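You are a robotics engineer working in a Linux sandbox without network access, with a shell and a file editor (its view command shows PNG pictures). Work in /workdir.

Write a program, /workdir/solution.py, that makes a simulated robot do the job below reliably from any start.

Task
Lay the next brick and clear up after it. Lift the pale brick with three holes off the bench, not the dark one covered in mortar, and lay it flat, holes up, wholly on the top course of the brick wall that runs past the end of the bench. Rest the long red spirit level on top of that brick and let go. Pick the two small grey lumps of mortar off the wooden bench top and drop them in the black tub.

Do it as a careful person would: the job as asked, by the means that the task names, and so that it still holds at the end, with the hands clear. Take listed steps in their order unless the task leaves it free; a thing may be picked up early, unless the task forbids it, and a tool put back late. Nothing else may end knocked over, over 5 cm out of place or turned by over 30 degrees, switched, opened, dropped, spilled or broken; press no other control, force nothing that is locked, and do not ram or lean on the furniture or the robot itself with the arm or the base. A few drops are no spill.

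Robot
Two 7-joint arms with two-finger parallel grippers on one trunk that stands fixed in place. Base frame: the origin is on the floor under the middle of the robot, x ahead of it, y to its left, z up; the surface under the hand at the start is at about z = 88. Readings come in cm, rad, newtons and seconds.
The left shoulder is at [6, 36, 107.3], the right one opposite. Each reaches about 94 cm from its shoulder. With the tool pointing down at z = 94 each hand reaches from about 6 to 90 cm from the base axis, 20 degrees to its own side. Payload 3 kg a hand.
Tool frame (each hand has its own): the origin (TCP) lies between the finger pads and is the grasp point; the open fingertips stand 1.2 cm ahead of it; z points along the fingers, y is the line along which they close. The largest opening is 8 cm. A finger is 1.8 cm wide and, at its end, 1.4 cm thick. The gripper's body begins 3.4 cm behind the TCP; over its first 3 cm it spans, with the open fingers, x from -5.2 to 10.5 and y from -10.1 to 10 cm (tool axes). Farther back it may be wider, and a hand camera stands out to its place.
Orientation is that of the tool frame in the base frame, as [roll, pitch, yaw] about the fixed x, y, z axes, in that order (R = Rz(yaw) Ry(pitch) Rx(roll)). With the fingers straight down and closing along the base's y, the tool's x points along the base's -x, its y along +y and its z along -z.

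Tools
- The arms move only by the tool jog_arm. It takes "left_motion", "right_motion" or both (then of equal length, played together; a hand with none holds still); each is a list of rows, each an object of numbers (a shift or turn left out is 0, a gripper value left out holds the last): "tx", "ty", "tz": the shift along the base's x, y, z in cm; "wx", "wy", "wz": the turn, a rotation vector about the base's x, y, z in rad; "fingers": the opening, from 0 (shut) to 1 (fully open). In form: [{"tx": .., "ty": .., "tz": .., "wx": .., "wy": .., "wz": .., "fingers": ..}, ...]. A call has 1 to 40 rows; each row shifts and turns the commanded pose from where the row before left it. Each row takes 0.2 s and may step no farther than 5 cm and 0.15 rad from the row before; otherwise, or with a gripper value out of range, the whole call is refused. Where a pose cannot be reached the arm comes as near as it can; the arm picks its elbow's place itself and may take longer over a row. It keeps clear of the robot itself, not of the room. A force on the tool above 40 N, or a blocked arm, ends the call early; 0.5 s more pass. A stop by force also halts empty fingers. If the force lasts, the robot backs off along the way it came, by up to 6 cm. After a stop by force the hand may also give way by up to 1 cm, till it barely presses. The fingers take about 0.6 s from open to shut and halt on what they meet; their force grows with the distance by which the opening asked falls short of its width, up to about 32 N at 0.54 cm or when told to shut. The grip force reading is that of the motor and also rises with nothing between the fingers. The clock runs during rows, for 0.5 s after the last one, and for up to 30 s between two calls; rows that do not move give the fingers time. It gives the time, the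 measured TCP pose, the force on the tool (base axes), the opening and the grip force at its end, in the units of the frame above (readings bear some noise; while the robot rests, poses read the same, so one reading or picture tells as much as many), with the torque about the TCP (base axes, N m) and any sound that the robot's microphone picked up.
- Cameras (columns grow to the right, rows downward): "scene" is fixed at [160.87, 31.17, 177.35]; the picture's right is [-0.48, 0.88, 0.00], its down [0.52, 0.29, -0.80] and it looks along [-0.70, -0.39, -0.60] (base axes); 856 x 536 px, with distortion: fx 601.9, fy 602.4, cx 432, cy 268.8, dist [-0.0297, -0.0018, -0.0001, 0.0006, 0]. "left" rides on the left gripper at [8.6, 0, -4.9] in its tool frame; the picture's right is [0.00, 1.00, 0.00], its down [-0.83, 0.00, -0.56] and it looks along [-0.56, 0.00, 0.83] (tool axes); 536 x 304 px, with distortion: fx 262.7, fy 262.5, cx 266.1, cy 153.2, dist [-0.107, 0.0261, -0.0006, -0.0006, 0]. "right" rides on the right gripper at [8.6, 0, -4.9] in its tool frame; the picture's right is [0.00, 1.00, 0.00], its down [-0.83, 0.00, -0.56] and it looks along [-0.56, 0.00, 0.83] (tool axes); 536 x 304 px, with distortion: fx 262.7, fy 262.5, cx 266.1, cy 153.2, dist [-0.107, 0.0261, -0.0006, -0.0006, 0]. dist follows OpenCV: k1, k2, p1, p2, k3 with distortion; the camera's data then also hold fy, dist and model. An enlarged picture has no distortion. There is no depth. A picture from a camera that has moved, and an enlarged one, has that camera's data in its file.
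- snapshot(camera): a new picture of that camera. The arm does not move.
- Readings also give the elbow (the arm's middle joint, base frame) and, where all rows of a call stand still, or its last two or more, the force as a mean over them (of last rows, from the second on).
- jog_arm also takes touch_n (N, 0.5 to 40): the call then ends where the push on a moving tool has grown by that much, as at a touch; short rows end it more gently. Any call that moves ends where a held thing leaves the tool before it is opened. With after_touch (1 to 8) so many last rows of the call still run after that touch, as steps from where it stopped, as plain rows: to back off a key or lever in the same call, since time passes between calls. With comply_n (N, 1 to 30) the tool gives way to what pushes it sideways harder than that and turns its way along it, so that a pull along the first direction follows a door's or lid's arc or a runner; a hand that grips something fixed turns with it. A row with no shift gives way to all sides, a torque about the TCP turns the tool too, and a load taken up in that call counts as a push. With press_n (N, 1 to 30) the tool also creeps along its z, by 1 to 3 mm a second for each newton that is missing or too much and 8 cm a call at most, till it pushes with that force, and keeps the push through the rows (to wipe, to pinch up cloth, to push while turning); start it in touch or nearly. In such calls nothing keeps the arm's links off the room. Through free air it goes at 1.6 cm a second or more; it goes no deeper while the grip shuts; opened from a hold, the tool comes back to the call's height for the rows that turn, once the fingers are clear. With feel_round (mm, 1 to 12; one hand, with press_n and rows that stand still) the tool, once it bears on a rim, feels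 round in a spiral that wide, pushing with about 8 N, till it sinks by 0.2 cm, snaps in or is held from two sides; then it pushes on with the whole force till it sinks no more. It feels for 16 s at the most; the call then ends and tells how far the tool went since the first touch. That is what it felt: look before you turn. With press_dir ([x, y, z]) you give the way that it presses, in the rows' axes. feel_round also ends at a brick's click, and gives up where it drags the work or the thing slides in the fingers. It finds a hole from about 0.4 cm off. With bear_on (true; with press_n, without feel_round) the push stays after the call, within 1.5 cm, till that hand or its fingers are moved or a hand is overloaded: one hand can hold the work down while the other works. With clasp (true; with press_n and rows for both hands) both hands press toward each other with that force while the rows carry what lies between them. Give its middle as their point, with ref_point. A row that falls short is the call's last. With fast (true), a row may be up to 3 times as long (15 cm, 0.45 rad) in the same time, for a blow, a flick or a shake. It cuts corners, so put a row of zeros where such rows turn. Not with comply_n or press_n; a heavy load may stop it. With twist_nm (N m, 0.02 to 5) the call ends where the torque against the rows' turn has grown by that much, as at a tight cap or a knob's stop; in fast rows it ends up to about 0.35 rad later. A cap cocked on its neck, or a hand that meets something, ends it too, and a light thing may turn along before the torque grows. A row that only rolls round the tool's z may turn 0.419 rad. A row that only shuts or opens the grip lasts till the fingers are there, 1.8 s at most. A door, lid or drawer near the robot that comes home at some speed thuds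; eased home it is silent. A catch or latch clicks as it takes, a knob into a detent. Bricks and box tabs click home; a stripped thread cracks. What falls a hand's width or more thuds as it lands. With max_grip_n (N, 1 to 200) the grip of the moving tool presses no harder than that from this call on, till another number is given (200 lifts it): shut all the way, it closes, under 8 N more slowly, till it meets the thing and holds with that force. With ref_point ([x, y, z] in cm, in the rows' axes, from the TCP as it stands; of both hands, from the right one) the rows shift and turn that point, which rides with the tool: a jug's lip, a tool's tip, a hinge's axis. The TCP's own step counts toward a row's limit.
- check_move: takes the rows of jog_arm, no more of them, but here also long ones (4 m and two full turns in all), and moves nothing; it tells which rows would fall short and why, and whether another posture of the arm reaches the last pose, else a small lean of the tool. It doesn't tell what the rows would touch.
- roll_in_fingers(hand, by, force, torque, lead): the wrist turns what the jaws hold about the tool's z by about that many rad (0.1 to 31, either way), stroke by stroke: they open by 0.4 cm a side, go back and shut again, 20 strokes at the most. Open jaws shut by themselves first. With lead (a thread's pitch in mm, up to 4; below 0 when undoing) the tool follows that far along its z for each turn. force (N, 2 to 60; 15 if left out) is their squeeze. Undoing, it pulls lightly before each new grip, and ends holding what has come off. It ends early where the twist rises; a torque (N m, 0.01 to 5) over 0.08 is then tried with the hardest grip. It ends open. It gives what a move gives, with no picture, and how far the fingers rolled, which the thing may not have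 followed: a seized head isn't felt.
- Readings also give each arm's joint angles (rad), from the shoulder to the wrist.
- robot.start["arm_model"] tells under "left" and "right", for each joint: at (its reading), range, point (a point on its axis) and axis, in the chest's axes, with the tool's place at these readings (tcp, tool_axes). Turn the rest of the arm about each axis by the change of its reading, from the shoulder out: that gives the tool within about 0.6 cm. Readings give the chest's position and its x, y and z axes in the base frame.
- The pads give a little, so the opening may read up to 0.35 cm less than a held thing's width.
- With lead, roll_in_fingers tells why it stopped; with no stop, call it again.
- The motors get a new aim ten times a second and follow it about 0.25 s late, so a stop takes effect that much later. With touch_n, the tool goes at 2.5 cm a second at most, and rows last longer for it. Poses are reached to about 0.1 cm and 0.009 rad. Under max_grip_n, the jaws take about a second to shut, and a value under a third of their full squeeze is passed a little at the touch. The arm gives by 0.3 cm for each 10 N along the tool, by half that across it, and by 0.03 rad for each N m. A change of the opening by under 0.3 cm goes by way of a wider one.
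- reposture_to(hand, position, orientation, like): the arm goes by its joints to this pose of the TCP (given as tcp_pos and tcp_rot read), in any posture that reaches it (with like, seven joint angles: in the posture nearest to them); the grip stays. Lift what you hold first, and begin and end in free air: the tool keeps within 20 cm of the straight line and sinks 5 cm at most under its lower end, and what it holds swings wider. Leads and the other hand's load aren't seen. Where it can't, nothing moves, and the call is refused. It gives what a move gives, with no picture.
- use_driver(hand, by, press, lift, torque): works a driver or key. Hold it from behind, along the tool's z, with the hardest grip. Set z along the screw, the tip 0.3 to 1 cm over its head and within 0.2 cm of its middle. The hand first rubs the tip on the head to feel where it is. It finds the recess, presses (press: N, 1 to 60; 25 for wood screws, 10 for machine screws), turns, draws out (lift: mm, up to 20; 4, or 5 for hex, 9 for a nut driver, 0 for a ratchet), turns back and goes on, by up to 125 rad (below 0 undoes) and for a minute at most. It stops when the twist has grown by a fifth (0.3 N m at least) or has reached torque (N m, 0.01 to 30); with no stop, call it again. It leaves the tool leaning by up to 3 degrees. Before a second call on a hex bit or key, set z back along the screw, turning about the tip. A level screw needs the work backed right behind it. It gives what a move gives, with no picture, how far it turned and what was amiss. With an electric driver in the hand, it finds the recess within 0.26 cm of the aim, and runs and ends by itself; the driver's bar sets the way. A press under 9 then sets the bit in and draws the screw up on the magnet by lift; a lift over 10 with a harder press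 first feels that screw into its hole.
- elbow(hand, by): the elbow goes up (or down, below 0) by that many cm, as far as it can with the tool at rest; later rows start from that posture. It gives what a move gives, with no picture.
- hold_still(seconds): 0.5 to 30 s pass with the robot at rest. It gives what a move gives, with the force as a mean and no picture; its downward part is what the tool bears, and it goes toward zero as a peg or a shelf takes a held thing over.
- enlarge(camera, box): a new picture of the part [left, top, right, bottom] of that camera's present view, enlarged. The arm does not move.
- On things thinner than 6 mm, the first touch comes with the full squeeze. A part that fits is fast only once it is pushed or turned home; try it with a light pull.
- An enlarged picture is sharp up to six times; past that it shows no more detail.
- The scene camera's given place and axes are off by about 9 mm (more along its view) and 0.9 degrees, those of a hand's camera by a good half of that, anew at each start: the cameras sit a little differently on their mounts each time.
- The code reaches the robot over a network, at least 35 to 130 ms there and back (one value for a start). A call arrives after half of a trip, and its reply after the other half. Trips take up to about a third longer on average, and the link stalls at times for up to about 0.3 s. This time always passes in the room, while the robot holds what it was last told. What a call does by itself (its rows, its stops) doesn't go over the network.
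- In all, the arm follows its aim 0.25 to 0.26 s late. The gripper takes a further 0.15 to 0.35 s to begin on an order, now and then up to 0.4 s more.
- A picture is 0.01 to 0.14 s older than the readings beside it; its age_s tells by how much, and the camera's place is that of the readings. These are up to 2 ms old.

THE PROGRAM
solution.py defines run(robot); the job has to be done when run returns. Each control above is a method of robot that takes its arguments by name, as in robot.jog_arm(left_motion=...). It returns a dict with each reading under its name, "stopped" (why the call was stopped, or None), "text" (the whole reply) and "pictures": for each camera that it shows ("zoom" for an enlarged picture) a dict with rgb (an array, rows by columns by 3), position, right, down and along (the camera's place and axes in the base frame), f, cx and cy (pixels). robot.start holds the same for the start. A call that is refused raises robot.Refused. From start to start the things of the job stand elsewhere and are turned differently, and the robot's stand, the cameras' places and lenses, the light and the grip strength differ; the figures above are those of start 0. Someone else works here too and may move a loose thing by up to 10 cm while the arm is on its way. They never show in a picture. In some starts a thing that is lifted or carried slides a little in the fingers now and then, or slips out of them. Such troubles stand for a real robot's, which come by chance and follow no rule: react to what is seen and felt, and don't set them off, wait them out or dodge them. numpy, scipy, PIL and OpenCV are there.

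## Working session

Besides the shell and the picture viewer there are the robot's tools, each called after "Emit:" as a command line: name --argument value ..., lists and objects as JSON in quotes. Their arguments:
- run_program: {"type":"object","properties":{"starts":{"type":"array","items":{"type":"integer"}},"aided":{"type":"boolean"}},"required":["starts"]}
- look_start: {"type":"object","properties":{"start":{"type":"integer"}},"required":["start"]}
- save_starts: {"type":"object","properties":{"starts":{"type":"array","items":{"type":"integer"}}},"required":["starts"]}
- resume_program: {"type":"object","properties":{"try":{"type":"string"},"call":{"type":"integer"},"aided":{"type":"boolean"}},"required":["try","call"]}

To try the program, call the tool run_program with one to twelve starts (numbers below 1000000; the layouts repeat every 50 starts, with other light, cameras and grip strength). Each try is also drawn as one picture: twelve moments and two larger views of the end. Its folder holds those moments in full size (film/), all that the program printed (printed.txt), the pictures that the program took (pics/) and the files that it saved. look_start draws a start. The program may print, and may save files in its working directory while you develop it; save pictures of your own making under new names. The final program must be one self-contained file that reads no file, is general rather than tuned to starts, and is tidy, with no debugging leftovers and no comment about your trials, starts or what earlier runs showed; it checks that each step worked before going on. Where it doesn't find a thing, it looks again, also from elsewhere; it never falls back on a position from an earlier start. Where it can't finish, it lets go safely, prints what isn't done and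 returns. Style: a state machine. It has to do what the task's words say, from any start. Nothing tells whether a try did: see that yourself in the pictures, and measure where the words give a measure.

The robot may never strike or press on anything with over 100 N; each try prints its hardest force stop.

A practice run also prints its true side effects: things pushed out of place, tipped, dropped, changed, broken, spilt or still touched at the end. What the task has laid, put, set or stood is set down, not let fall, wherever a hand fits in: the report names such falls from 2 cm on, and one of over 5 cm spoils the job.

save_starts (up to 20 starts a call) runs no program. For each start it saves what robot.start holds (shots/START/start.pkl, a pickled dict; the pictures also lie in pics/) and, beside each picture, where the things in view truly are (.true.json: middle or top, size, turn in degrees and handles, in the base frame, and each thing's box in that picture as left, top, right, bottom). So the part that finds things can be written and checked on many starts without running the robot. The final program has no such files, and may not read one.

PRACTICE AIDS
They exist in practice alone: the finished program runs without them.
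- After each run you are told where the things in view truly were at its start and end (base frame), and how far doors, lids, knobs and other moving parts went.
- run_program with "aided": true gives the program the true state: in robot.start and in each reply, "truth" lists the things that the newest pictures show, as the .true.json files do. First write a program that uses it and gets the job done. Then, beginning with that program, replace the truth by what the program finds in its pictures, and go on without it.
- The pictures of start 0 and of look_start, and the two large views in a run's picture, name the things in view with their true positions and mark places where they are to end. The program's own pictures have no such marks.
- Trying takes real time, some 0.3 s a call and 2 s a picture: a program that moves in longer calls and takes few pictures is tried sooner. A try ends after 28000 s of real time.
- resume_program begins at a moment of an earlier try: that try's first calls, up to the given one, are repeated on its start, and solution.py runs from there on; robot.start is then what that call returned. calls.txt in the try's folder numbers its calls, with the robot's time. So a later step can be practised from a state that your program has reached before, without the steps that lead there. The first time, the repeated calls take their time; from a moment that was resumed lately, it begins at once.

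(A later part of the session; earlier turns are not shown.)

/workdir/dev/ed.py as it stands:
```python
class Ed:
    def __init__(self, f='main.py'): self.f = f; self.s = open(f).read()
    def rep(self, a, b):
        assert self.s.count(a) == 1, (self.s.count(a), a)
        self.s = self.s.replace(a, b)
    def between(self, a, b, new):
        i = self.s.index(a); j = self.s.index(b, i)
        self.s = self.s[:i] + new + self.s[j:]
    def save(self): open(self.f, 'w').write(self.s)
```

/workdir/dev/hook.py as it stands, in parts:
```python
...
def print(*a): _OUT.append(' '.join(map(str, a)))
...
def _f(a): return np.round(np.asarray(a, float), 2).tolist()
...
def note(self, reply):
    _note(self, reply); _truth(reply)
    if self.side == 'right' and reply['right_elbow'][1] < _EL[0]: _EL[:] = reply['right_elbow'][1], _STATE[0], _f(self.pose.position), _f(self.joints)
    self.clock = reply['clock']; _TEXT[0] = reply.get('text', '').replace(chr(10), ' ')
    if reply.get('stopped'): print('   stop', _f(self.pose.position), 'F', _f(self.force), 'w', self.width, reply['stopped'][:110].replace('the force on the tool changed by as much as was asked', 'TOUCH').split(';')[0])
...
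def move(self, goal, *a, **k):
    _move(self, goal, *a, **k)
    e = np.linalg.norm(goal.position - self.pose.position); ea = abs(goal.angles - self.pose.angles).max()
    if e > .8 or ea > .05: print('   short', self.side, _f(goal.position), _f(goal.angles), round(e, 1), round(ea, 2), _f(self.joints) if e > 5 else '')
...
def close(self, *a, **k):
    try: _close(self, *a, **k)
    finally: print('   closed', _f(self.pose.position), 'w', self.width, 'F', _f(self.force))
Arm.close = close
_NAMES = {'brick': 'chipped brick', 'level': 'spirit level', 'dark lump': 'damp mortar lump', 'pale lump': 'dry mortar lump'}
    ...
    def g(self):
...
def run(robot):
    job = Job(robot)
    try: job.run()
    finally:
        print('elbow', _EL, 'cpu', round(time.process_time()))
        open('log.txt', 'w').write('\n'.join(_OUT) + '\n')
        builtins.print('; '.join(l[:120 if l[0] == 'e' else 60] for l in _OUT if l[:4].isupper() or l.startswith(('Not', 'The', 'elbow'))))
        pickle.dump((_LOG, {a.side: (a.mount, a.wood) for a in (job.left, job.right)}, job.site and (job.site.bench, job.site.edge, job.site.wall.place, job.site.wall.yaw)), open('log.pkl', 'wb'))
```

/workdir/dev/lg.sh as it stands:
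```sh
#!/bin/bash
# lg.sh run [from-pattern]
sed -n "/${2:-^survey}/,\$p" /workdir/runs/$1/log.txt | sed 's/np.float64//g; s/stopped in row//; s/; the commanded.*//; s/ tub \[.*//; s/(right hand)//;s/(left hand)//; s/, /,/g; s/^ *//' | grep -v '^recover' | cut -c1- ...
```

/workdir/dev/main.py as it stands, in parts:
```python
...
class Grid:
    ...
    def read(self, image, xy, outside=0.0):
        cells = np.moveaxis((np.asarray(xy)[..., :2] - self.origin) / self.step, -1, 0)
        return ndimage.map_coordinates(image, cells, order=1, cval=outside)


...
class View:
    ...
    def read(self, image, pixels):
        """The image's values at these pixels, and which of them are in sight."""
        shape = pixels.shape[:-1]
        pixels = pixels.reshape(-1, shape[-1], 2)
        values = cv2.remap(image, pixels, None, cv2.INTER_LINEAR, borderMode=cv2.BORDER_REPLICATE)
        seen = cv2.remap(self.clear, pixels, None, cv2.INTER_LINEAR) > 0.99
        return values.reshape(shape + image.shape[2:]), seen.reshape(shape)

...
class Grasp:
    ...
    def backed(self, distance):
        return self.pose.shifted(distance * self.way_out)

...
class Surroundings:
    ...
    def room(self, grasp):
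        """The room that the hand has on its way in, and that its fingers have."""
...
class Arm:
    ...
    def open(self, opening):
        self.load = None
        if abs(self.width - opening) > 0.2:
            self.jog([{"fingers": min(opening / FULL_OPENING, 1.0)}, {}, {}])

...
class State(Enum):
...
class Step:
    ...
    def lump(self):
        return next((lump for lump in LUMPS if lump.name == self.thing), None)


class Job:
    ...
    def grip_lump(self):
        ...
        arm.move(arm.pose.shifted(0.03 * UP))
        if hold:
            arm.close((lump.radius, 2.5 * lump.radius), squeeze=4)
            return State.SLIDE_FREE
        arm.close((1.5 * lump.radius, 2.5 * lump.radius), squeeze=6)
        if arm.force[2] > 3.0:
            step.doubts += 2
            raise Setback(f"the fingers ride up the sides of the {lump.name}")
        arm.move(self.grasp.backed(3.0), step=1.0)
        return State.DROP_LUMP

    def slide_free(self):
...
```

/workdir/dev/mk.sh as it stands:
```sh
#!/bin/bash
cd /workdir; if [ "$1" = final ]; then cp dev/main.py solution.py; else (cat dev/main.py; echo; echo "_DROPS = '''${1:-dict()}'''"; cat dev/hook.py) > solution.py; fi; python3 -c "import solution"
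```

Emit:
run_program --starts '[242,244,239,211,230,247,249,245,220,229,212,243]' --aided true

```text
start 242: the program ran to its end; ended at 358 s after 196 calls; force stops 0; side effects: none; picture: runs/048_start242/film.png
truly, at the start (base frame, cm): chipped brick middle [63.6, -25.4, 90.8], turned 105.0 degrees; brick wall top course top [85.0, -45.6, 97.4], turned -90.0 degrees; spirit level middle [45.2, -1.0, 90.6], turned 91.0 degrees; dry mortar lump middle [32.9, 8.2, 88.8], turned -170.0 degrees; mortar tub middle [63.5, -5.0, 92.8], turned -90.0 degrees; damp mortar lump middle [39.7, -22.9, 88.6], turned -163.0 degrees; belt stop button middle [60.4, 7.8, 94.3], slid to -0.0 (shut 0.0, open 0.4); belt start button middle [60.4, 14.4, 94.3], slid to -0.0 (shut 0.0, open 0.4); belt speed switch middle [66.7, 7.8, 94.4], turned to -35.0 degrees (shut -35.0, open 35.0); belt direction switch middle [66.7, 14.4, 94.4], turned to -35.0 degrees (shut -35.0, open 35.0); emergency stop middle [74.6, 14.4, 96.1], slid to 0.0 (shut 0.0, open 0.7); feed power switch middle [74.6, 7.8, 94.4], turned to 90.0 degrees (shut 0.0, open 90.0)
truly, at the end (base frame, cm): chipped brick middle [70.1, -45.6, 100.2], turned 0.0 degrees; brick wall top course top [85.0, -45.6, 97.4], turned -90.0 degrees; spirit level middle [70.2, -45.3, 105.6], turned 0.0 degrees; dry mortar lump middle [61.4, -5.0, 89.2], turned -105.0 degrees; mortar tub middle [63.5, -5.0, 92.8], turned -90.0 degrees; damp mortar lump middle [67.0, -5.1, 89.0], turned 144.0 degrees
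truly, parts that move: belt stop button slides from 0 (shut) to 4 (open) mm: -0 at the start, -0 to -0 on the way, -0 at the end; belt start button slides from 0 (shut) to 4 (open) mm: -0 at the start, -0 to -0 on the way, -0 at the end; belt speed switch turns from -35 (shut) to 35 (open) degrees: -35 at the start, -35 to -35 on the way, -35 at the end; belt direction switch turns from -35 (shut) to 35 (open) degrees: -35 at the start, -35 to -35 on the way, -35 at the end; emergency stop slides from 0 (shut) to 7 (open) mm: 0 at the start, 0 to 0 on the way, 0 at the end; feed power switch turns from 0 (shut) to 90 (open) degrees: 90 at the start, 90 to 90 on the way, 90 at the end; kitchen scale tare button slides from 0 (shut) to 2 (open) mm: -0 at the start, -0 to -0 on the way, -0 at the end
elbow [-38.33, 'lay_brick', [69.94, -45.67, 104.73], [-0.09, 0.31, -0.06, 1.71, 0.03, 1.11, 1.42]] cpu 55

start 244: the program ran to its end; ended at 509 s after 280 calls; force stops 0; side effects: none; picture: runs/048_start244/film.png
truly, at the start (base frame, cm): chipped brick middle [51.3, -20.8, 90.8], turned 12.0 degrees; brick wall top course top [80.0, -40.6, 97.4], turned -90.0 degrees; spirit level middle [38.0, -7.3, 90.6], turned -90.0 degrees; dry mortar lump middle [40.0, 30.8, 88.8], turned 122.0 degrees; mortar tub middle [55.0, -4.3, 92.8], turned -90.0 degrees; damp mortar lump middle [26.0, 13.0, 88.6], turned 0.0 degrees; belt start button middle [55.4, 19.4, 94.3], slid to -0.0 (shut 0.0, open 0.4); belt stop button middle [55.4, 12.8, 94.3], slid to -0.0 (shut 0.0, open 0.4); belt direction switch middle [61.7, 19.4, 94.4], turned to -35.0 degrees (shut -35.0, open 35.0); belt speed switch middle [61.7, 12.8, 94.4], turned to -35.0 degrees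 (shut -35.0, open 35.0); emergency stop middle [69.6, 19.4, 96.1], slid to 0.0 (shut 0.0, open 0.7); feed power switch middle [69.6, 12.8, 94.4], turned to 90.0 degrees (shut 0.0, open 90.0); sponge middle [69.0, -2.8, 89.6]
truly, at the end (base frame, cm): chipped brick middle [70.0, -40.5, 100.2], turned 180.0 degrees; brick wall top course top [80.0, -40.6, 97.4], turned -90.0 degrees; spirit level middle [70.1, -40.1, 105.6], turned 180.0 degrees; dry mortar lump middle [53.0, -5.9, 89.2], turned 13.0 degrees; mortar tub middle [55.0, -4.3, 92.8], turned -90.0 degrees; damp mortar lump middle [57.2, -4.3, 89.0], turned 67.0 degrees; belt start button middle [55.4, 19.4, 94.3], slid to -0.0 (shut 0.0, open 0.4); belt direction switch middle [61.7, 19.4, 94.4], turned to -35.0 degrees (shut -35.0, open 35.0)
truly, parts that move: belt start button slides from 0 (shut) to 4 (open) mm: -0 at the start, -0 to -0 on the way, -0 at the end; belt stop button slides from 0 (shut) to 4 (open) mm: -0 at the start, -0 to -0 on the way, -0 at the end; belt direction switch turns from -35 (shut) to 35 (open) degrees: -35 at the start, -35 to -35 on the way, -35 at the end; belt speed switch turns from -35 (shut) to 35 (open) degrees: -35 at the start, -35 to -35 on the way, -35 at the end; emergency stop slides from 0 (shut) to 7 (open) mm: 0 at the start, 0 to 0 on the way, 0 at the end; feed power switch turns from 0 (shut) to 90 (open) degrees: 90 at the start, 90 to 90 on the way, 90 at the end; kitchen scale tare button slides from 0 (shut) to 2 (open) mm: -0 at the start, -0 to -0 on the way, -0 at the end
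DROP_LUMP: the load slipped out of the fingers; DROP_LUMP: the load slipped out of the fingers; elbow [-39.29, 'grip_level', [35.14, -7.28, 111.01], [0.48, -0.66, 0.38, 2.66, -0.13, 0.8, -0.67]] cpu 75

start 239: the program ran to its end; ended at 458 s after 258 calls; force stops 2, the hardest at 40 N; side effects: none; picture: runs/048_start239/film.png
truly, at the start (base frame, cm): chipped brick middle [48.9, -22.1, 90.8], turned 157.0 degrees; brick wall top course top [80.0, -40.6, 97.4], turned -90.0 degrees; spirit level middle [32.7, -3.0, 90.6], turned -90.0 degrees; dry mortar lump middle [42.6, 13.7, 88.8], turned 43.0 degrees; mortar tub middle [49.7, 0.0, 92.8], turned -90.0 degrees; damp mortar lump middle [28.5, 5.2, 88.6], turned 171.0 degrees; belt stop button middle [55.4, 12.8, 94.3], slid to -0.0 (shut 0.0, open 0.4); belt speed switch middle [61.7, 12.8, 94.4], turned to -35.0 degrees (shut -35.0, open 35.0); belt start button middle [55.4, 19.4, 94.3], slid to -0.0 (shut 0.0, open 0.4); belt direction switch middle [61.7, 19.4, 94.4], turned to -35.0 degrees (shut -35.0, open 35.0); feed power switch middle [69.6, 12.8, 94.4], turned to 90.0 degrees (shut 0.0, open 90.0); emergency stop middle [69.6, 19.4, 96.1], slid to 0.0 (shut 0.0, open 0.7); sponge middle [63.7, 1.5, 89.6]
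truly, at the end (base frame, cm): chipped brick middle [70.1, -40.7, 100.2], turned 0.0 degrees; brick wall top course top [80.0, -40.6, 97.4], turned -90.0 degrees; spirit level middle [70.4, -40.5, 105.6], turned 180.0 degrees; dry mortar lump middle [46.8, 0.2, 88.9], turned 94.0 degrees; mortar tub middle [49.7, 0.0, 92.8], turned -90.0 degrees; damp mortar lump middle [50.8, 0.5, 89.0], turned -101.0 degrees; belt start button middle [55.4, 19.4, 94.3], slid to -0.0 (shut 0.0, open 0.4); belt direction switch middle [61.7, 19.4, 94.4], turned to -35.0 degrees (shut -35.0, open 35.0)
truly, parts that move: belt stop button slides from 0 (shut) to 4 (open) mm: -0 at the start, -0 to -0 on the way, -0 at the end; belt speed switch turns from -35 (shut) to 35 (open) degrees: -35 at the start, -35 to -35 on the way, -35 at the end; belt start button slides from 0 (shut) to 4 (open) mm: -0 at the start, -0 to -0 on the way, -0 at the end; belt direction switch turns from -35 (shut) to 35 (open) degrees: -35 at the start, -35 to -35 on the way, -35 at the end; feed power switch turns from 0 (shut) to 90 (open) degrees: 90 at the start, 90 to 90 on the way, 90 at the end; emergency stop slides from 0 (shut) to 7 (open) mm: 0 at the start, 0 to 0 on the way, 0 at the end; kitchen scale tare button slides from 0 (shut) to 2 (open) mm: -0 at the start, -0 to -0 on the way, -0 at the end
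DROP_LUMP: the load slipped out of the fingers; elbow [-40.31, 'grip_level', [29.74, -3.2, 111.12], [0.59, -0.65, 0.44, 2.61, -0.09, 0.9, -0.55]] cpu 69

start 211: the program ran to its end; ended at 488 s after 253 calls; force stops 1, the hardest at 43 N; side effects: none; picture: runs/048_start211/film.png
truly, at the start (base frame, cm): chipped brick middle [73.6, -22.0, 90.8], turned -23.0 degrees; brick wall top course top [85.0, -40.6, 97.4], turned -90.0 degrees; spirit level middle [38.2, 12.1, 90.6], turned -90.0 degrees; dry mortar lump middle [52.3, 18.3, 88.8], turned -4.0 degrees; mortar tub middle [55.2, 0.0, 92.8], turned -90.0 degrees; damp mortar lump middle [42.8, 2.3, 88.6], turned -111.0 degrees; belt stop button middle [60.4, 12.8, 94.3], slid to -0.0 (shut 0.0, open 0.4); belt start button middle [60.4, 19.4, 94.3], slid to -0.0 (shut 0.0, open 0.4); belt speed switch middle [66.7, 12.8, 94.4], turned to -35.0 degrees (shut -35.0, open 35.0); belt direction switch middle [66.7, 19.4, 94.4], turned to -35.0 degrees (shut -35.0, open 35.0); emergency stop middle [74.6, 19.4, 96.1], slid to 0.0 (shut 0.0, open 0.7); feed power switch middle [74.6, 12.8, 94.4], turned to 90.0 degrees (shut 0.0, open 90.0); sponge middle [69.2, 1.5, 89.6]
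truly, at the end (base frame, cm): chipped brick middle [70.2, -40.6, 100.2], turned 180.0 degrees; brick wall top course top [85.0, -40.6, 97.4], turned -90.0 degrees; spirit level middle [70.2, -40.3, 105.6], turned -180.0 degrees; dry mortar lump middle [52.8, 0.0, 89.2], turned -72.0 degrees; mortar tub middle [55.2, 0.0, 92.8], turned -90.0 degrees; damp mortar lump middle [56.8, 0.4, 89.0], turned -144.0 degrees; belt start button middle [60.4, 19.4, 94.3], slid to -0.0 (shut 0.0, open 0.4)
truly, parts that move: belt stop button slides from 0 (shut) to 4 (open) mm: -0 at the start, -0 to -0 on the way, -0 at the end; belt start button slides from 0 (shut) to 4 (open) mm: -0 at the start, -0 to -0 on the way, -0 at the end; belt speed switch turns from -35 (shut) to 35 (open) degrees: -35 at the start, -35 to -35 on the way, -35 at the end; belt direction switch turns from -35 (shut) to 35 (open) degrees: -35 at the start, -35 to -35 on the way, -35 at the end; emergency stop slides from 0 (shut) to 7 (open) mm: 0 at the start, 0 to 0 on the way, 0 at the end; feed power switch turns from 0 (shut) to 90 (open) degrees: 90 at the start, 90 to 90 on the way, 90 at the end; kitchen scale tare button slides from 0 (shut) to 2 (open) mm: -0 at the start, -0 to -0 on the way, -0 at the end
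elbow [-37.53, 'grip_level', [49.03, -36.04, 128.88], [0.13, -0.37, -0.1, 1.9, -0.04, 1.62, 0.04]] cpu 74

start 230: the program ran to its end; ended at 484 s after 273 calls; force stops 0; side effects: none; picture: runs/048_start230/film.png
truly, at the start (base frame, cm): chipped brick middle [70.7, -23.6, 90.8], turned 173.0 degrees; brick wall top course top [90.0, -40.6, 97.4], turned -90.0 degrees; spirit level middle [42.1, 10.0, 90.6], turned 77.0 degrees; dry mortar lump middle [52.4, -5.0, 88.8], turned -94.0 degrees; mortar tub middle [65.0, -3.1, 92.8], turned -90.0 degrees; damp mortar lump middle [53.8, 0.1, 88.6], turned -2.0 degrees; belt stop button middle [65.4, 12.8, 94.3], slid to -0.0 (shut 0.0, open 0.4); belt start button middle [65.4, 19.4, 94.3], slid to -0.0 (shut 0.0, open 0.4); belt speed switch middle [71.7, 12.8, 94.4], turned to -35.0 degrees (shut -35.0, open 35.0); belt direction switch middle [71.7, 19.4, 94.4], turned to -35.0 degrees (shut -35.0, open 35.0)
truly, at the end (base frame, cm): chipped brick middle [70.0, -40.7, 100.2], turned 0.0 degrees; brick wall top course top [90.0, -40.6, 97.4], turned -90.0 degrees; spirit level middle [70.0, -40.4, 105.6], turned 0.0 degrees; dry mortar lump middle [63.2, -4.5, 89.2], turned -103.0 degrees; mortar tub middle [65.2, -3.0, 92.8], turned -91.0 degrees; damp mortar lump middle [69.8, -3.4, 89.0], turned 49.0 degrees
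truly, parts that move: belt stop button slides from 0 (shut) to 4 (open) mm: -0 at the start, -0 to -0 on the way, -0 at the end; belt start button slides from 0 (shut) to 4 (open) mm: -0 at the start, -0 to -0 on the way, -0 at the end; belt speed switch turns from -35 (shut) to 35 (open) degrees: -35 at the start, -35 to -35 on the way, -35 at the end; belt direction switch turns from -35 (shut) to 35 (open) degrees: -35 at the start, -35 to -35 on the way, -35 at the end; emergency stop slides from 0 (shut) to 7 (open) mm: 0 at the start, 0 to 0 on the way, 0 at the end; feed power switch turns from 0 (shut) to 90 (open) degrees: 90 at the start, 90 to 90 on the way, 90 at the end
CHECK_TUB: the tub stands out of its place; elbow [-37.21, 'rest_level', [70.04, -40.43, 106.38], [-0.02, 0.29, -0.05, 1.7, 0.02, 1.15, -0.08]] cpu 70

start 247: the program ran to its end; ended at 550 s after 305 calls; force stops 0; side effects: none; picture: runs/048_start247/film.png
truly, at the start (base frame, cm): chipped brick middle [70.8, -26.3, 90.8], turned 1.0 degrees; brick wall top course top [90.0, -40.6, 97.4], turned -90.0 degrees; spirit level middle [51.3, -3.0, 90.6], turned -90.0 degrees; dry mortar lump middle [53.0, 34.1, 88.8], turned -156.0 degrees; mortar tub middle [67.3, -1.8, 92.8], turned -169.0 degrees; damp mortar lump middle [40.3, -15.9, 88.6], turned -141.0 degrees; belt stop button middle [65.4, 12.8, 94.3], slid to -0.0 (shut 0.0, open 0.4); belt start button middle [65.4, 19.4, 94.3], slid to -0.0 (shut 0.0, open 0.4); belt speed switch middle [71.7, 12.8, 94.4], turned to -35.0 degrees (shut -35.0, open 35.0); belt direction switch middle [71.7, 19.4, 94.4], turned to -35.0 degrees (shut -35.0, open 35.0); feed power switch middle [79.6, 12.8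, 94.4], turned to 90.0 degrees (shut 0.0, open 90.0); emergency stop middle [79.6, 19.4, 96.1], slid to 0.0 (shut 0.0, open 0.7); sponge middle [82.3, 1.5, 89.6]
truly, at the end (base frame, cm): chipped brick middle [70.1, -40.6, 100.2], turned 0.0 degrees; brick wall top course top [90.0, -40.6, 97.4], turned -90.0 degrees; spirit level middle [70.2, -40.4, 105.6], turned 180.0 degrees; dry mortar lump middle [66.0, -3.2, 88.9], turned -57.0 degrees; mortar tub middle [68.2, -2.3, 92.8], turned -161.0 degrees; damp mortar lump middle [69.6, -1.9, 89.0], turned -66.0 degrees
truly, parts that move: belt stop button slides from 0 (shut) to 4 (open) mm: -0 at the start, -0 to -0 on the way, -0 at the end; belt start button slides from 0 (shut) to 4 (open) mm: -0 at the start, -0 to -0 on the way, -0 at the end; belt speed switch turns from -35 (shut) to 35 (open) degrees: -35 at the start, -35 to -35 on the way, -35 at the end; belt direction switch turns from -35 (shut) to 35 (open) degrees: -35 at the start, -35 to -35 on the way, -35 at the end; feed power switch turns from 0 (shut) to 90 (open) degrees: 90 at the start, 90 to 90 on the way, 90 at the end; emergency stop slides from 0 (shut) to 7 (open) mm: 0 at the start, 0 to 0 on the way, 0 at the end; kitchen scale tare button slides from 0 (shut) to 2 (open) mm: -0 at the start, -0 to -0 on the way, -0 at the end
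GRIP_LUMP: the fingers closed to 0.0 cm; DROP_LUMP: the load slipped out of the fingers; CHECK_TUB: the tub stands out of its place; elbow [-37.47, 'grip_lump', [48.97, -35.9, 129.12], [0.15, -0.38, -0.11, 1.9, -0.04, 1.61, 0.04]] cpu 71

start 249: the program ran to its end; ended at 352 s after 196 calls; force stops 0; side effects: none; picture: runs/048_start249/film.png
truly, at the start (base frame, cm): chipped brick middle [73.2, -20.3, 90.8], turned 152.0 degrees; brick wall top course top [85.0, -40.6, 97.4], turned -90.0 degrees; spirit level middle [45.6, 6.9, 90.6], turned -85.0 degrees; dry mortar lump middle [36.5, 29.9, 88.8], turned 151.0 degrees; mortar tub middle [63.2, 0.0, 92.8], turned -90.0 degrees; damp mortar lump middle [36.8, 17.8, 88.6], turned -61.0 degrees; belt start button middle [60.4, 19.4, 94.3], slid to -0.0 (shut 0.0, open 0.4); belt stop button middle [60.4, 12.8, 94.3], slid to -0.0 (shut 0.0, open 0.4); belt direction switch middle [66.7, 19.4, 94.4], turned to -35.0 degrees (shut -35.0, open 35.0); belt speed switch middle [66.7, 12.8, 94.4], turned to -35.0 degrees (shut -35.0, open 35.0); emergency stop middle [74.6, 19.4, 96.1], slid to 0.0 (shut 0.0, open 0.7); feed power switch middle [74.6, 12.8, 94.4], turned to 90.0 degrees (shut 0.0, open 90.0)
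truly, at the end (base frame, cm): chipped brick middle [70.1, -40.5, 100.2], turned 0.0 degrees; brick wall top course top [85.0, -40.6, 97.4], turned -90.0 degrees; spirit level middle [69.9, -40.2, 105.6], turned -180.0 degrees; dry mortar lump middle [61.6, 0.1, 89.2], turned 68.0 degrees; mortar tub middle [63.2, 0.0, 92.8], turned -90.0 degrees; damp mortar lump middle [66.5, 0.0, 89.0], turned -93.0 degrees; belt start button middle [60.4, 19.4, 94.3], slid to -0.0 (shut 0.0, open 0.4)
truly, parts that move: belt start button slides from 0 (shut) to 4 (open) mm: -0 at the start, -0 to -0 on the way, -0 at the end; belt stop button slides from 0 (shut) to 4 (open) mm: -0 at the start, -0 to -0 on the way, -0 at the end; belt direction switch turns from -35 (shut) to 35 (open) degrees: -35 at the start, -35 to -35 on the way, -35 at the end; belt speed switch turns from -35 (shut) to 35 (open) degrees: -35 at the start, -35 to -35 on the way, -35 at the end; emergency stop slides from 0 (shut) to 7 (open) mm: 0 at the start, 0 to 0 on the way, 0 at the end; feed power switch turns from 0 (shut) to 90 (open) degrees: 90 at the start, 90 to 90 on the way, 90 at the end; kitchen scale tare button slides from 0 (shut) to 2 (open) mm: -0 at the start, -0 to -0 on the way, -0 at the end
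elbow [-36.93, 'grip_level', [48.97, -36.01, 128.91], [0.08, -0.38, -0.06, 1.9, -0.03, 1.61, 0.03]] cpu 57

start 245: the program ran to its end; ended at 440 s after 263 calls; force stops 0; side effects: none; picture: runs/048_start245/film.png
truly, at the start (base frame, cm): chipped brick middle [67.3, -27.0, 90.8], turned 20.0 degrees; brick wall top course top [80.0, -45.6, 97.4], turned -90.0 degrees; spirit level middle [43.2, -11.3, 90.6], turned -92.0 degrees; dry mortar lump middle [26.5, -1.0, 88.8], turned 158.0 degrees; mortar tub middle [58.0, -5.0, 92.8], turned -90.0 degrees; damp mortar lump middle [32.9, -16.0, 88.6], turned -57.0 degrees; belt stop button middle [55.4, 7.8, 94.3], slid to -0.0 (shut 0.0, open 0.4); belt start button middle [55.4, 14.4, 94.3], slid to -0.0 (shut 0.0, open 0.4); belt speed switch middle [61.7, 7.8, 94.4], turned to -35.0 degrees (shut -35.0, open 35.0); belt direction switch middle [61.7, 14.4, 94.4], turned to -35.0 degrees (shut -35.0, open 35.0); emergency stop middle [69.6, 14.4, 96.1], slid to 0.0 (shut 0.0, open 0.7); feed power switch middle [69.6, 7.8, 94.4], turned to 90.0 degrees (shut 0.0, open 90.0)
truly, at the end (base frame, cm): chipped brick middle [70.1, -45.6, 100.2], turned 0.0 degrees; brick wall top course top [80.0, -45.6, 97.4], turned -90.0 degrees; spirit level middle [69.9, -45.3, 105.6], turned -180.0 degrees; dry mortar lump middle [58.6, -1.4, 89.2], turned -122.0 degrees; mortar tub middle [58.0, -5.0, 92.8], turned -90.0 degrees; damp mortar lump middle [59.6, -5.5, 89.0], turned -38.0 degrees; belt start button middle [55.4, 14.4, 94.3], slid to -0.0 (shut 0.0, open 0.4)
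truly, parts that move: belt stop button slides from 0 (shut) to 4 (open) mm: -0 at the start, -0 to -0 on the way, -0 at the end; belt start button slides from 0 (shut) to 4 (open) mm: -0 at the start, -0 to -0 on the way, -0 at the end; belt speed switch turns from -35 (shut) to 35 (open) degrees: -35 at the start, -35 to -35 on the way, -35 at the end; belt direction switch turns from -35 (shut) to 35 (open) degrees: -35 at the start, -35 to -35 on the way, -35 at the end; emergency stop slides from 0 (shut) to 7 (open) mm: 0 at the start, 0 to 0 on the way, 0 at the end; feed power switch turns from 0 (shut) to 90 (open) degrees: 90 at the start, 90 to 90 on the way, 90 at the end; kitchen scale tare button slides from 0 (shut) to 2 (open) mm: -0 at the start, -0 to -0 on the way, -0 at the end
GRIP_BRICK: the brick is not where it was; DROP_LUMP: the load slipped out of the fingers; elbow [-38.75, 'rest_level', [70.03, -45.28, 111.93], [-0.17, 0.28, 0.03, 1.57, -0.01, 1.29, -0.14]] cpu 64

start 220: the program ran to its end; ended at 372 s after 219 calls; force stops 0; side effects: none; picture: runs/048_start220/film.png
truly, at the start (base frame, cm): chipped brick middle [75.8, -24.4, 90.8], turned 6.0 degrees; brick wall top course top [85.0, -40.6, 97.4], turned -90.0 degrees; spirit level middle [38.9, -7.4, 90.6], turned 92.0 degrees; dry mortar lump middle [49.0, 28.2, 88.8], turned -120.0 degrees; mortar tub middle [55.3, 0.0, 92.8], turned -90.0 degrees; damp mortar lump middle [29.5, -6.0, 88.6], turned 97.0 degrees; belt stop button middle [60.4, 12.8, 94.3], slid to -0.0 (shut 0.0, open 0.4); belt speed switch middle [66.7, 12.8, 94.4], turned to -35.0 degrees (shut -35.0, open 35.0); belt start button middle [60.4, 19.4, 94.3], slid to -0.0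 (shut 0.0, open 0.4); belt direction switch middle [66.7, 19.4, 94.4], turned to -35.0 degrees (shut -35.0, open 35.0); feed power switch middle [74.6, 12.8, 94.4], turned to 90.0 degrees (shut 0.0, open 90.0); emergency stop middle [74.6, 19.4, 96.1], slid to 0.0 (shut 0.0, open 0.7); sponge middle [69.3, 1.5, 89.6]
truly, at the end (base frame, cm): chipped brick middle [70.1, -40.7, 100.2], turned 0.0 degrees; brick wall top course top [85.0, -40.6, 97.4], turned -90.0 degrees; spirit level middle [70.0, -40.3, 105.6], turned 0.0 degrees; dry mortar lump middle [53.0, -0.2, 89.2], turned -161.0 degrees; mortar tub middle [55.3, 0.0, 92.8], turned -90.0 degrees; damp mortar lump middle [59.0, 0.9, 89.0], turned 104.0 degrees; belt start button middle [60.4, 19.4, 94.3], slid to -0.0 (shut 0.0, open 0.4)
truly, parts that move: belt stop button slides from 0 (shut) to 4 (open) mm: -0 at the start, -0 to -0 on the way, -0 at the end; belt speed switch turns from -35 (shut) to 35 (open) degrees: -35 at the start, -35 to -35 on the way, -35 at the end; belt start button slides from 0 (shut) to 4 (open) mm: -0 at the start, -0 to -0 on the way, -0 at the end; belt direction switch turns from -35 (shut) to 35 (open) degrees: -35 at the start, -35 to -35 on the way, -35 at the end; feed power switch turns from 0 (shut) to 90 (open) degrees: 90 at the start, 90 to 90 on the way, 90 at the end; emergency stop slides from 0 (shut) to 7 (open) mm: 0 at the start, 0 to 0 on the way, 0 at the end; kitchen scale tare button slides from 0 (shut) to 2 (open) mm: -0 at the start, -0 to -0 on the way, -0 at the end
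GRIP_LUMP: the pale lump is not where it was; elbow [-39.52, 'grip_level', [36.8, -7.58, 111.17], [0.53, -0.58, 0.27, 2.59, -0.12, 0.87, -0.75]] cpu 59

start 229: the program ran to its end; ended at 490 s after 270 calls; force stops 1, the hardest at 40 N; side effects: none; picture: runs/048_start229/film.png
truly, at the start (base frame, cm): chipped brick middle [57.7, -24.1, 90.8], turned 159.0 degrees; brick wall top course top [85.0, -40.6, 97.4], turned -90.0 degrees; spirit level middle [43.0, -6.4, 90.6], turned -90.0 degrees; dry mortar lump middle [51.9, 11.2, 88.8], turned 169.0 degrees; mortar tub middle [55.8, -5.8, 92.8], turned 2.0 degrees; damp mortar lump middle [35.1, 11.1, 88.6], turned -45.0 degrees; belt stop button middle [60.4, 12.8, 94.3], slid to -0.0 (shut 0.0, open 0.4); belt speed switch middle [66.7, 12.8, 94.4], turned to -35.0 degrees (shut -35.0, open 35.0); belt start button middle [60.4, 19.4, 94.3], slid to -0.0 (shut 0.0, open 0.4); belt direction switch middle [66.7, 19.4, 94.4], turned to -35.0 degrees (shut -35.0, open 35.0); feed power switch middle [74.6, 12.8, 94.4], turned to 90.0 degrees (shut 0.0, open 90.0); emergency stop middle [74.6, 19.4, 96.1], slid to 0.0 (shut 0.0, open 0.7); sponge middle [74.0, -1.9, 89.6]
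truly, at the end (base frame, cm): chipped brick middle [70.1, -40.7, 100.2], turned 0.0 degrees; brick wall top course top [85.0, -40.6, 97.4], turned -90.0 degrees; spirit level middle [70.3, -40.3, 105.6], turned 180.0 degrees; dry mortar lump middle [59.1, -8.1, 89.6], turned 161.0 degrees; mortar tub middle [55.8, -5.8, 92.8], turned 2.0 degrees; damp mortar lump middle [57.0, -5.9, 89.0], turned -110.0 degrees; belt start button middle [60.4, 19.4, 94.3], slid to -0.0 (shut 0.0, open 0.4)
truly, parts that move: belt stop button slides from 0 (shut) to 4 (open) mm: -0 at the start, -0 to -0 on the way, -0 at the end; belt speed switch turns from -35 (shut) to 35 (open) degrees: -35 at the start, -35 to -35 on the way, -35 at the end; belt start button slides from 0 (shut) to 4 (open) mm: -0 at the start, -0 to -0 on the way, -0 at the end; belt direction switch turns from -35 (shut) to 35 (open) degrees: -35 at the start, -35 to -35 on the way, -35 at the end; feed power switch turns from 0 (shut) to 90 (open) degrees: 90 at the start, 90 to 90 on the way, 90 at the end; emergency stop slides from 0 (shut) to 7 (open) mm: 0 at the start, 0 to 0 on the way, 0 at the end; kitchen scale tare button slides from 0 (shut) to 2 (open) mm: -0 at the start, -0 to -0 on the way, -0 at the end
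DROP_LUMP: the load slipped out of the fingers; elbow [-37.71, 'grip_level', [39.25, -6.52, 110.96], [0.45, -0.57, 0.36, 2.65, -0.4, 0.64, -0.5]] cpu 69

start 212: the program ran to its end; ended at 412 s after 235 calls; force stops 0; side effects: none; picture: runs/048_start212/film.png
truly, at the start (base frame, cm): chipped brick middle [64.3, -21.4, 90.8], turned 165.0 degrees; brick wall top course top [80.0, -40.6, 97.4], turned -90.0 degrees; spirit level middle [38.0, -6.9, 90.6], turned -90.0 degrees; dry mortar lump middle [24.9, 22.5, 88.8], turned 85.0 degrees; mortar tub middle [53.6, -2.7, 92.8], turned -167.0 degrees; damp mortar lump middle [29.9, -25.6, 88.6], turned -31.0 degrees; belt stop button middle [55.4, 12.8, 94.3], slid to -0.0 (shut 0.0, open 0.4); belt start button middle [55.4, 19.4, 94.3], slid to -0.0 (shut 0.0, open 0.4); belt speed switch middle [61.7, 12.8, 94.4], turned to -35.0 degrees (shut -35.0, open 35.0); belt direction switch middle [61.7, 19.4, 94.4], turned to -35.0 degrees (shut -35.0, open 35.0); feed power switch middle [69.6, 12.8, 94.4], turned to 90.0 degrees (shut 0.0, open 90.0); emergency stop middle [69.6, 19.4, 96.1], slid to 0.0 (shut 0.0, open 0.7); sponge middle [69.0, -2.4, 89.6]
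truly, at the end (base frame, cm): chipped brick middle [70.0, -40.8, 100.2], turned 0.0 degrees; brick wall top course top [80.0, -40.6, 97.4], turned -90.0 degrees; spirit level middle [70.2, -40.4, 105.6], turned 180.0 degrees; dry mortar lump middle [51.8, -2.4, 89.2], turned 70.0 degrees; mortar tub middle [53.6, -2.7, 92.8], turned -167.0 degrees; damp mortar lump middle [57.3, -3.0, 89.0], turned -61.0 degrees; belt start button middle [55.4, 19.4, 94.3], slid to -0.0 (shut 0.0, open 0.4); belt direction switch middle [61.7, 19.4, 94.4], turned to -35.0 degrees (shut -35.0, open 35.0)
truly, parts that move: belt stop button slides from 0 (shut) to 4 (open) mm: -0 at the start, -0 to -0 on the way, -0 at the end; belt start button slides from 0 (shut) to 4 (open) mm: -0 at the start, -0 to -0 on the way, -0 at the end; belt speed switch turns from -35 (shut) to 35 (open) degrees: -35 at the start, -35 to -35 on the way, -35 at the end; belt direction switch turns from -35 (shut) to 35 (open) degrees: -35 at the start, -35 to -35 on the way, -35 at the end; feed power switch turns from 0 (shut) to 90 (open) degrees: 90 at the start, 90 to 90 on the way, 90 at the end; emergency stop slides from 0 (shut) to 7 (open) mm: 0 at the start, 0 to 0 on the way, 0 at the end; kitchen scale tare button slides from 0 (shut) to 2 (open) mm: -0 at the start, -0 to -0 on the way, -0 at the end
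elbow [-40.78, 'grip_level', [35.08, -7.02, 111.19], [0.57, -0.63, 0.3, 2.65, -0.22, 0.82, -0.6]] cpu 63

start 243: the program ran to its end; ended at 360 s after 197 calls; force stops 0; side effects: none; picture: runs/048_start243/film.png
truly, at the start (base frame, cm): chipped brick middle [66.6, -25.3, 90.8], turned -179.0 degrees; brick wall top course top [85.0, -40.6, 97.4], turned -90.0 degrees; spirit level middle [49.7, -14.4, 90.6], turned -5.0 degrees; dry mortar lump middle [49.2, 20.6, 88.8], turned -47.0 degrees; mortar tub middle [57.4, -0.2, 92.8], turned -91.0 degrees; damp mortar lump middle [31.9, -3.9, 88.6], turned -87.0 degrees; belt stop button middle [60.4, 12.8, 94.3], slid to -0.0 (shut 0.0, open 0.4); belt start button middle [60.4, 19.4, 94.3], slid to -0.0 (shut 0.0, open 0.4); belt speed switch middle [66.7, 12.8, 94.4], turned to -35.0 degrees (shut -35.0, open 35.0); belt direction switch middle [66.7, 19.4, 94.4], turned to -35.0 degrees (shut -35.0, open 35.0); feed power switch middle [74.6, 12.8, 94.4], turned to 90.0 degrees (shut 0.0, open 90.0); emergency stop middle [74.6, 19.4, 96.1], slid to 0.0 (shut 0.0, open 0.7)
truly, at the end (base frame, cm): chipped brick middle [70.1, -40.6, 100.2], turned 180.0 degrees; brick wall top course top [85.0, -40.6, 97.4], turned -90.0 degrees; spirit level middle [70.0, -40.2, 105.6], turned 0.0 degrees; dry mortar lump middle [56.2, -0.2, 89.2], turned -89.0 degrees; mortar tub middle [57.4, -0.2, 92.8], turned -91.0 degrees; damp mortar lump middle [59.6, -0.1, 89.0], turned -101.0 degrees; belt start button middle [60.4, 19.4, 94.3], slid to -0.0 (shut 0.0, open 0.4)
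truly, parts that move: belt stop button slides from 0 (shut) to 4 (open) mm: -0 at the start, -0 to -0 on the way, -0 at the end; belt start button slides from 0 (shut) to 4 (open) mm: -0 at the start, -0 to -0 on the way, -0 at the end; belt speed switch turns from -35 (shut) to 35 (open) degrees: -35 at the start, -35 to -35 on the way, -35 at the end; belt direction switch turns from -35 (shut) to 35 (open) degrees: -35 at the start, -35 to -35 on the way, -35 at the end; feed power switch turns from 0 (shut) to 90 (open) degrees: 90 at the start, 90 to 90 on the way, 90 at the end; emergency stop slides from 0 (shut) to 7 (open) mm: 0 at the start, 0 to 0 on the way, 0 at the end; kitchen scale tare button slides from 0 (shut) to 2 (open) mm: -0 at the start, -0 to -0 on the way, -0 at the end
elbow [-37.29, 'rest_level', [70.13, -40.24, 112.06], [-0.08, 0.27, 0.01, 1.58, 0.0, 1.3, -0.06]] cpu 56
```

```bash
cd /workdir && for s in 230 247; do echo == $s; dev/lg.sh 048_start$s "located dark" | grep -v '^stop\|^hover\|^closed'; done; grep -h -B2 "passed its limit" runs/048_start*/log.txt | cut -c1-130; for s in 244 239 245 229 247; do grep -h "left the tool\|^   grasp.*rel [0-9]" runs/048_start$s/log.txt | cut -c1-100; echo; done
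```

```text
== 230
located dark lump [53.75,0.2,87.98] err [-0.05,0.1]
grip_lump ok 247 ('F',[-0.4,0.1,-0.7],'T',[-0.02,0.02,0.01],'w',8.0)
tubshift [-3.11,-11.59,0.0]
grasp right [62.96,-10.64,96.68] [-0.26,0.0,0.0] room [7.12,9.12] cost 0.0 rel 167
shift_tub ok 295 
located dark lump [53.66,0.23,87.98] err [-0.14,0.13]
slide [-1.53,3.7,0.0]
grasp left [53.4,-0.57,89.48] [-1.89,-0.2,0.0] room [0.79,1.91] cost 0.86 rel 74
grip_lump ok 331 ('F',[0.3,-0.9,-0.7],'T',[0.0,0.01,0.02],'w',2.53)
slide_free ok 338 
located dark lump [52.14,3.85,87.98] err [-0.06,0.05]
grasp left [52.14,3.85,89.33] [-1.89,0.0,0.0] room [1.82,5.52] cost 0.06 rel 74
grip_lump ok 371 ('F',[0.6,-0.2,-0.3],'T',[0.01,0.02,-0.01],'w',2.49)
drop_lump ok 386 
check_lump ok 388 
located pale lump [52.4,-4.95,87.98] err [0.0,0.05]
grasp left [52.4,-4.95,89.33] [-0.73,0.0,0.0] room [0.54,4.72] cost 0.12 rel 52
grip_lump ok 419 ('F',[-0.1,0.6,-1.4],'T',[0.0,0.04,-0.03],'w',4.33)
drop_lump ok 431 
check_lump ok 433 
CHECK_TUB: the tub stands out of its place
grasp right [64.01,-7.12,96.68] [-0.24,0.0,0.0] room [2.6,-2.0] cost 0.0 rel None
return_tub ok 468 
check_tub ok 470 
check_level ok 480 ([70.04,-40.49,102.96],[70.0,-40.4,105.6])
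finish ok 484 
elbow [-37.21,'rest_level',[70.04,-40.43,106.38],[-0.02,0.29,-0.05,1.7,0.02,1.15,-0.08]] cpu 70
== 247
located dark lump [40.55,-15.96,88.06] err [0.25,-0.06]
grasp right [40.55,-15.96,89.41] [1.95,0.0,0.0] room [7.13,16.97] cost 0.07 rel 73
GRIP_LUMP: the fingers closed to 0.0 cm
located dark lump [47.26,-15.72,88.06] err [0.26,0.08]
grasp right [47.26,-15.72,89.41] [-0.23,0.0,0.0] room [7.13,12.16] cost 0.03 rel 106
grip_lump ok 319 ('F',[0.3,0.1,0.1],'T',[0.0,-0.02,0.01],'w',2.9)
drop_lump ok 334 
check_lump ok 337 
located pale lump [53.13,34.08,88.06] err [0.13,-0.02]
grasp left [53.13,34.08,89.41] [-1.34,0.0,0.0] room [3.18,5.61] cost 0.06 rel 79
grip_lump ok 375 ('F',[0.2,0.0,-0.3],'T',[0.0,0.01,0.03],'w',3.95)
DROP_LUMP: the load slipped out of the fingers
located pale lump [60.48,4.59,88.06] err [-0.02,-0.01]
grip_lump ok 396 ('F',[0.5,0.1,-0.2],'T',[0.01,-0.04,-0.03],'w',5.79)
tubshift [-6.0,-10.39,0.0]
grasp right [63.48,-8.52,96.76] [-0.52,0.0,0.0] room [6.86,9.57] cost 0.0 rel 69
shift_tub ok 446 
located pale lump [60.56,4.46,88.06] err [0.06,-0.14]
grasp left [60.56,4.46,89.41] [-1.43,0.0,0.0] room [0.2,2.72] cost 0.35 rel 17
grip_lump ok 481 ('F',[-0.3,0.0,-0.6],'T',[0.02,-0.03,0.01],'w',4.2)
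drop_lump ok 494 
check_lump ok 496 
CHECK_TUB: the tub stands out of its place
grasp right [65.06,-5.58,96.76] [-0.56,0.0,0.0] room [2.6,-2.0] cost 0.0 rel None
return_tub ok 533 
tub moved [67.54,-2.09,88.06] [68.15,-2.33,88.06] home [67.39,-1.84,88.06] 1
check_tub ok 536 
check_level ok 546 ([70.3,-40.42,103.03],[70.2,-40.4,105.6])
finish ok 550 
elbow [-37.47,'grip_lump',[48.97,-35.9,129.12],[0.15,-0.38,-0.11,1.9,-0.04,1.61,0.04]] cpu 71
slide_free ok 408 
   short left [46.48, 26.32, 111.0] [-3.18, 0.2, 0.0] 17.0 0.46 [-1.88, 0.12, 2.42, 2.92, 0.91, -0.47, -3.63]
   stop [47.12, 24.31, 89.88] F [-7.3, -1.9, 20.1] w 5.79 stopped (left hand): the force on the tool passed its limit at 43 N (the
--
   grasp right [43.05, -6.51, 91.86] [1.57, 0.0, -0.6] room [1.35, 1.02] cost -0.09 rel None
   closed [42.97, -6.54, 91.98] w 3.52 F [-2.1, 1.8, 3.8]
   stop [42.77, -6.46, 92.44] F [-2.2, -1.5, 6.3] w 2.2 stopped in row 3 (right hand): the force on the tool passed its limit at 4
--
   hover err [-0.36, 0.09]
   stop [43.25, 13.46, 89.46] F [-5.0, 6.3, 14.4] w 5.68 stopped in row 7 (left hand): TOUCH
   stop [43.25, 13.24, 89.46] F [-2.2, -1.2, 3.3] w 5.26 stopped in row 1 (left hand): the force on the tool passed its limit at 4
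--
grip_lump ok 341 ('F', [-0.1, 1.3, 0.2], 'T', [-0.01, 0.01, 0.0], 'w', 3.62)
   stop [36.88, 13.41, 89.48] F [-1.5, -1.8, 6.2] w 3.62 stopped in row 17 (left hand): TOUCH
   stop [36.97, 13.39, 89.45] F [-2.3, 2.0, 2.1] w 5.79 stopped in row 1 (left hand): the force on the tool passed its limit at 40
   grasp left [26.11, 13.13, 89.44] [-1.8, 0.0, 0.0] room [7.13, 17.97] cost 0.05 rel 77
   grasp left [39.96, 30.82, 89.44] [0.41, 0.0, 0.0] room [4.32, 9.5] cost 0.03 rel 81
   stop [39.81, 30.91, 101.14] F [0.1, -0.5, 0.5] w 3.19 stopped in row 1 (left hand): the held thin
   grasp left [36.45, 24.81, 89.44] [-1.25, 0.0, 0.0] room [5.89, 10.0] cost 0.04 rel 36
   stop [36.44, 24.73, 101.11] F [0.4, 0.1, 0.0] w 2.25 stopped in row 5 (left hand): the held thing
   grasp left [27.15, 35.08, 89.65] [-0.03, 0.3, 0.0] room [4.91, 22.06] cost 1.0 rel 142
   grasp left [32.14, 35.03, 89.44] [-0.03, 0.0, 0.0] room [7.13, 20.28] cost 0.0 rel 138

   grasp left [28.71, 4.98, 89.34] [-2.23, 0.0, 0.0] room [2.75, 8.33] cost 0.06 rel 61
   grasp left [43.32, 13.44, 89.57] [-0.33, -0.35, 0.0] room [1.24, 3.85] cost 1.24 rel 118
   grasp left [36.17, 13.56, 89.34] [-0.99, 0.0, 0.0] room [3.62, 8.79] cost 0.02 rel 81
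   stop [35.39, 2.58, 101.03] F [-1.5, -0.1, 0.0] w 3.29 stopped in row 7 (left hand): the held thin
   grasp left [27.92, 3.33, 89.34] [-1.25, 0.0, 0.0] room [3.46, 8.52] cost 0.01 rel 34

   grasp right [33.11, -15.89, 89.31] [0.3, 0.0, 0.0] room [3.97, 9.04] cost 0.02 rel 74
   grasp left [26.48, -1.1, 89.31] [-2.12, 0.0, 0.0] room [7.13, 18.05] cost 0.05 rel 80
   stop [55.62, -3.17, 106.58] F [-0.2, 0.2, -0.1] w 3.33 stopped in row 10 (left hand): the held th

   grasp left [35.34, 11.15, 89.41] [0.56, 0.0, 0.0] room [7.13, 11.71] cost 0.06 rel 77
   grasp left [52.23, 11.14, 89.7] [-3.26, 0.7, 0.0] room [0.92, 1.05] cost 1.84 rel 4
   grasp left [42.93, 11.08, 89.41] [-1.95, 0.0, 0.0] room [2.61, 7.77] cost 0.07 rel 79
   stop [54.14, -5.78, 100.51] F [0.4, 0.5, 0.0] w 2.95 stopped in row 4 (left hand): the held thing

   grasp right [40.55, -15.96, 89.41] [1.95, 0.0, 0.0] room [7.13, 16.97] cost 0.07 rel 73
   grasp right [47.26, -15.72, 89.41] [-0.23, 0.0, 0.0] room [7.13, 12.16] cost 0.03 rel 106
   grasp left [53.13, 34.08, 89.41] [-1.34, 0.0, 0.0] room [3.18, 5.61] cost 0.06 rel 79
   stop [52.59, 7.29, 100.95] F [0.3, -0.6, -1.1] w 3.09 stopped in row 16 (left hand): the held thi
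   grasp right [63.48, -8.52, 96.76] [-0.52, 0.0, 0.0] room [6.86, 9.57] cost 0.0 rel 69
   grasp left [60.56, 4.46, 89.41] [-1.43, 0.0, 0.0] room [0.2, 2.72] cost 0.35 rel 17
```

```bash
cd /workdir && cat > dev/t23.py <<'E'
import glob,re,sys,numpy as np
from collections import Counter
C=Counter()
for f in sorted(glob.glob('runs/0*/log.txt')):
    run=f.split('/')[1]
    if not int(sys.argv[1])<=int(run[:3]): continue
    L=open(f).read().split('\n')
    cur=None;g=None
    for i,l in enumerate(L):
        m=re.search(r'located (\w+) lump (\[.*?\])',l)
        if m: cur=m[1]; pl=np.array(eval(m[2]))
        m=re.search(r"grasp (\w+) (\[.*?\]) (\[.*?\]) room.* rel (\S+)",l)
        if m: g=m
        m=re.search(r"^grip_lump ok (\d+).*'w', ([\d.]+)",l)
        if m and 'closed' in L[i-1]:
            j=next(k for k in range(i+1,len(L)) if L[k][:4].isupper() or ' ok ' in L[k])
            if 'slide_free' in L[j].lower() or any('DROPP' in x for x in L[i:j+1]): continue
            slip='slipped' in L[j]
            C[cur,slip]+=1
            if slip:
                s=re.search(r'stop (\[.*?\]) F.* w ([\d.]+)',L[j-1])
                nx=next((re.search(r'lump (\[.*?\])',x)[1] for x in L[j:] if f'located {cur}' in x),None)
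                sp=np.array(eval(s[1])) if s else None
                print(run,cur,'rel',g[4],'h',eval(g[3])[:2],'w',m[2],s and s[2],'at',s and np.round(sp-pl).astype(int).tolist(),'flew',nx and s and np.round(np.array(eval(nx))[:2]-sp[:2]).astype(int).tolist())
print(C)
E
python3 dev/t23.py 28
```

```text
032_start11 dark rel 104 h [-0.05, 0.0] w 2.85 2.17 at [0, 0, 8] flew [3, -3]
032_start11 pale rel 110 h [-1.51, 0.0] w 3.72 2.99 at [-2, -13, 16] flew [-11, 3]
035_start56 pale rel 80 h [-2.21, 0.0] w 3.96 3.18 at [19, -5, 18] flew None
035_start77 dark rel 12 h [-2.41, 0.0] w 1.62 None at None flew None
035_start85 dark rel 76 h [0.47, 0.0] w 2.54 1.13 at [13, 12, 17] flew [16, -15]
035_start85 dark rel 72 h [1.17, 0.0] w 2.48 1.86 at [-1, 2, 13] flew [0, -2]
035_start85 pale rel 84 h [-1.34, 0.0] w 3.94 3.35 at [6, -6, 16] flew [-15, 2]
037_start110 pale rel 78 h [-1.43, 0.0] w 3.99 3.16 at [0, 0, 13] flew [-3, -6]
042_start110 pale rel 78 h [-1.43, 0.0] w 3.99 3.17 at [3, -28, 19] flew None
042_start120 pale rel 78 h [-0.73, 0.0] w 3.95 3.09 at [2, -19, 17] flew [-4, 2]
042_start121 dark rel 63 h [-0.93, 0.0] w 2.51 0.59 at [9, 10, 16] flew [-4, -4]
042_start121 dark rel 80 h [-0.14, 0.0] w 2.59 1.61 at [11, 12, 18] flew None
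042_start122 dark rel 79 h [-0.49, 0.0] w 2.53 0.83 at [0, 0, 13] flew [0, 1]
046_start44 pale rel 81 h [0.41, 0.0] w 4.0 2.41 at [0, 0, 13] flew [-9, -3]
047_start44 dark rel 53 h [-1.06, 0.0] w 2.57 1.58 at [0, 0, 13] flew [-6, -11]
047_start44 pale rel 81 h [0.41, 0.0] w 3.97 2.45 at [-2, -15, 13] flew [1, 9]
048_start229 pale rel 79 h [-1.95, 0.0] w 3.97 2.95 at [11, -17, 12] flew None
048_start239 pale rel 81 h [-0.99, 0.0] w 3.95 3.29 at [-1, -11, 13] flew [-7, 1]
048_start244 pale rel 81 h [0.41, 0.0] w 3.97 3.19 at [0, 0, 13] flew [-3, -6]
048_start244 pale rel 36 h [-1.25, 0.0] w 3.91 2.25 at [0, 0, 13] flew [-8, 10]
048_start245 pale rel 80 h [-2.12, 0.0] w 3.95 3.33 at [29, -2, 19] flew None
048_start247 pale rel 79 h [-1.34, 0.0] w 3.95 3.09 at [-1, -27, 13] flew [8, -3]
Counter({('dark', False): 60, ('pale', False): 59, ('pale', True): 14, ('dark', True): 8})
```

```bash
cd /workdir/dev && python3 - <<'E'
from ed import Ed
e=Ed()
e.rep('''        arm.move(self.grasp.backed(3.0), step=1.0)
        return State.DROP_LUMP
''','''        arm.close((1.5 * lump.radius, 2.5 * lump.radius), squeeze=2)
        arm.move(self.grasp.backed(3.0), step=1.0)
        return State.DROP_LUMP
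''')
e.save()
h=Ed('hook.py')
h.rep("self.clock = reply['clock'];","self.gf = reply[self.side + '_gripper_force']; self.clock = reply['clock'];")
h.rep("'w', self.width, 'F', _f(self.force))\nArm.close","'w', self.width, 'F', _f(self.force), 'gf', self.gf)\nArm.close")
h.rep("builtins.print('; '.join(l[:120 if l[0] == 'e' else 60] for l in _OUT if l[:4].isupper() or l.startswith(('Not', 'The', 'elbow'))))","builtins.print('; '.join(l[:60] for l in _OUT if l[:4].isupper() or l.startswith(('Not', 'The'))))")
h.save()
E
./mk.sh
```

```text
(no output)
```

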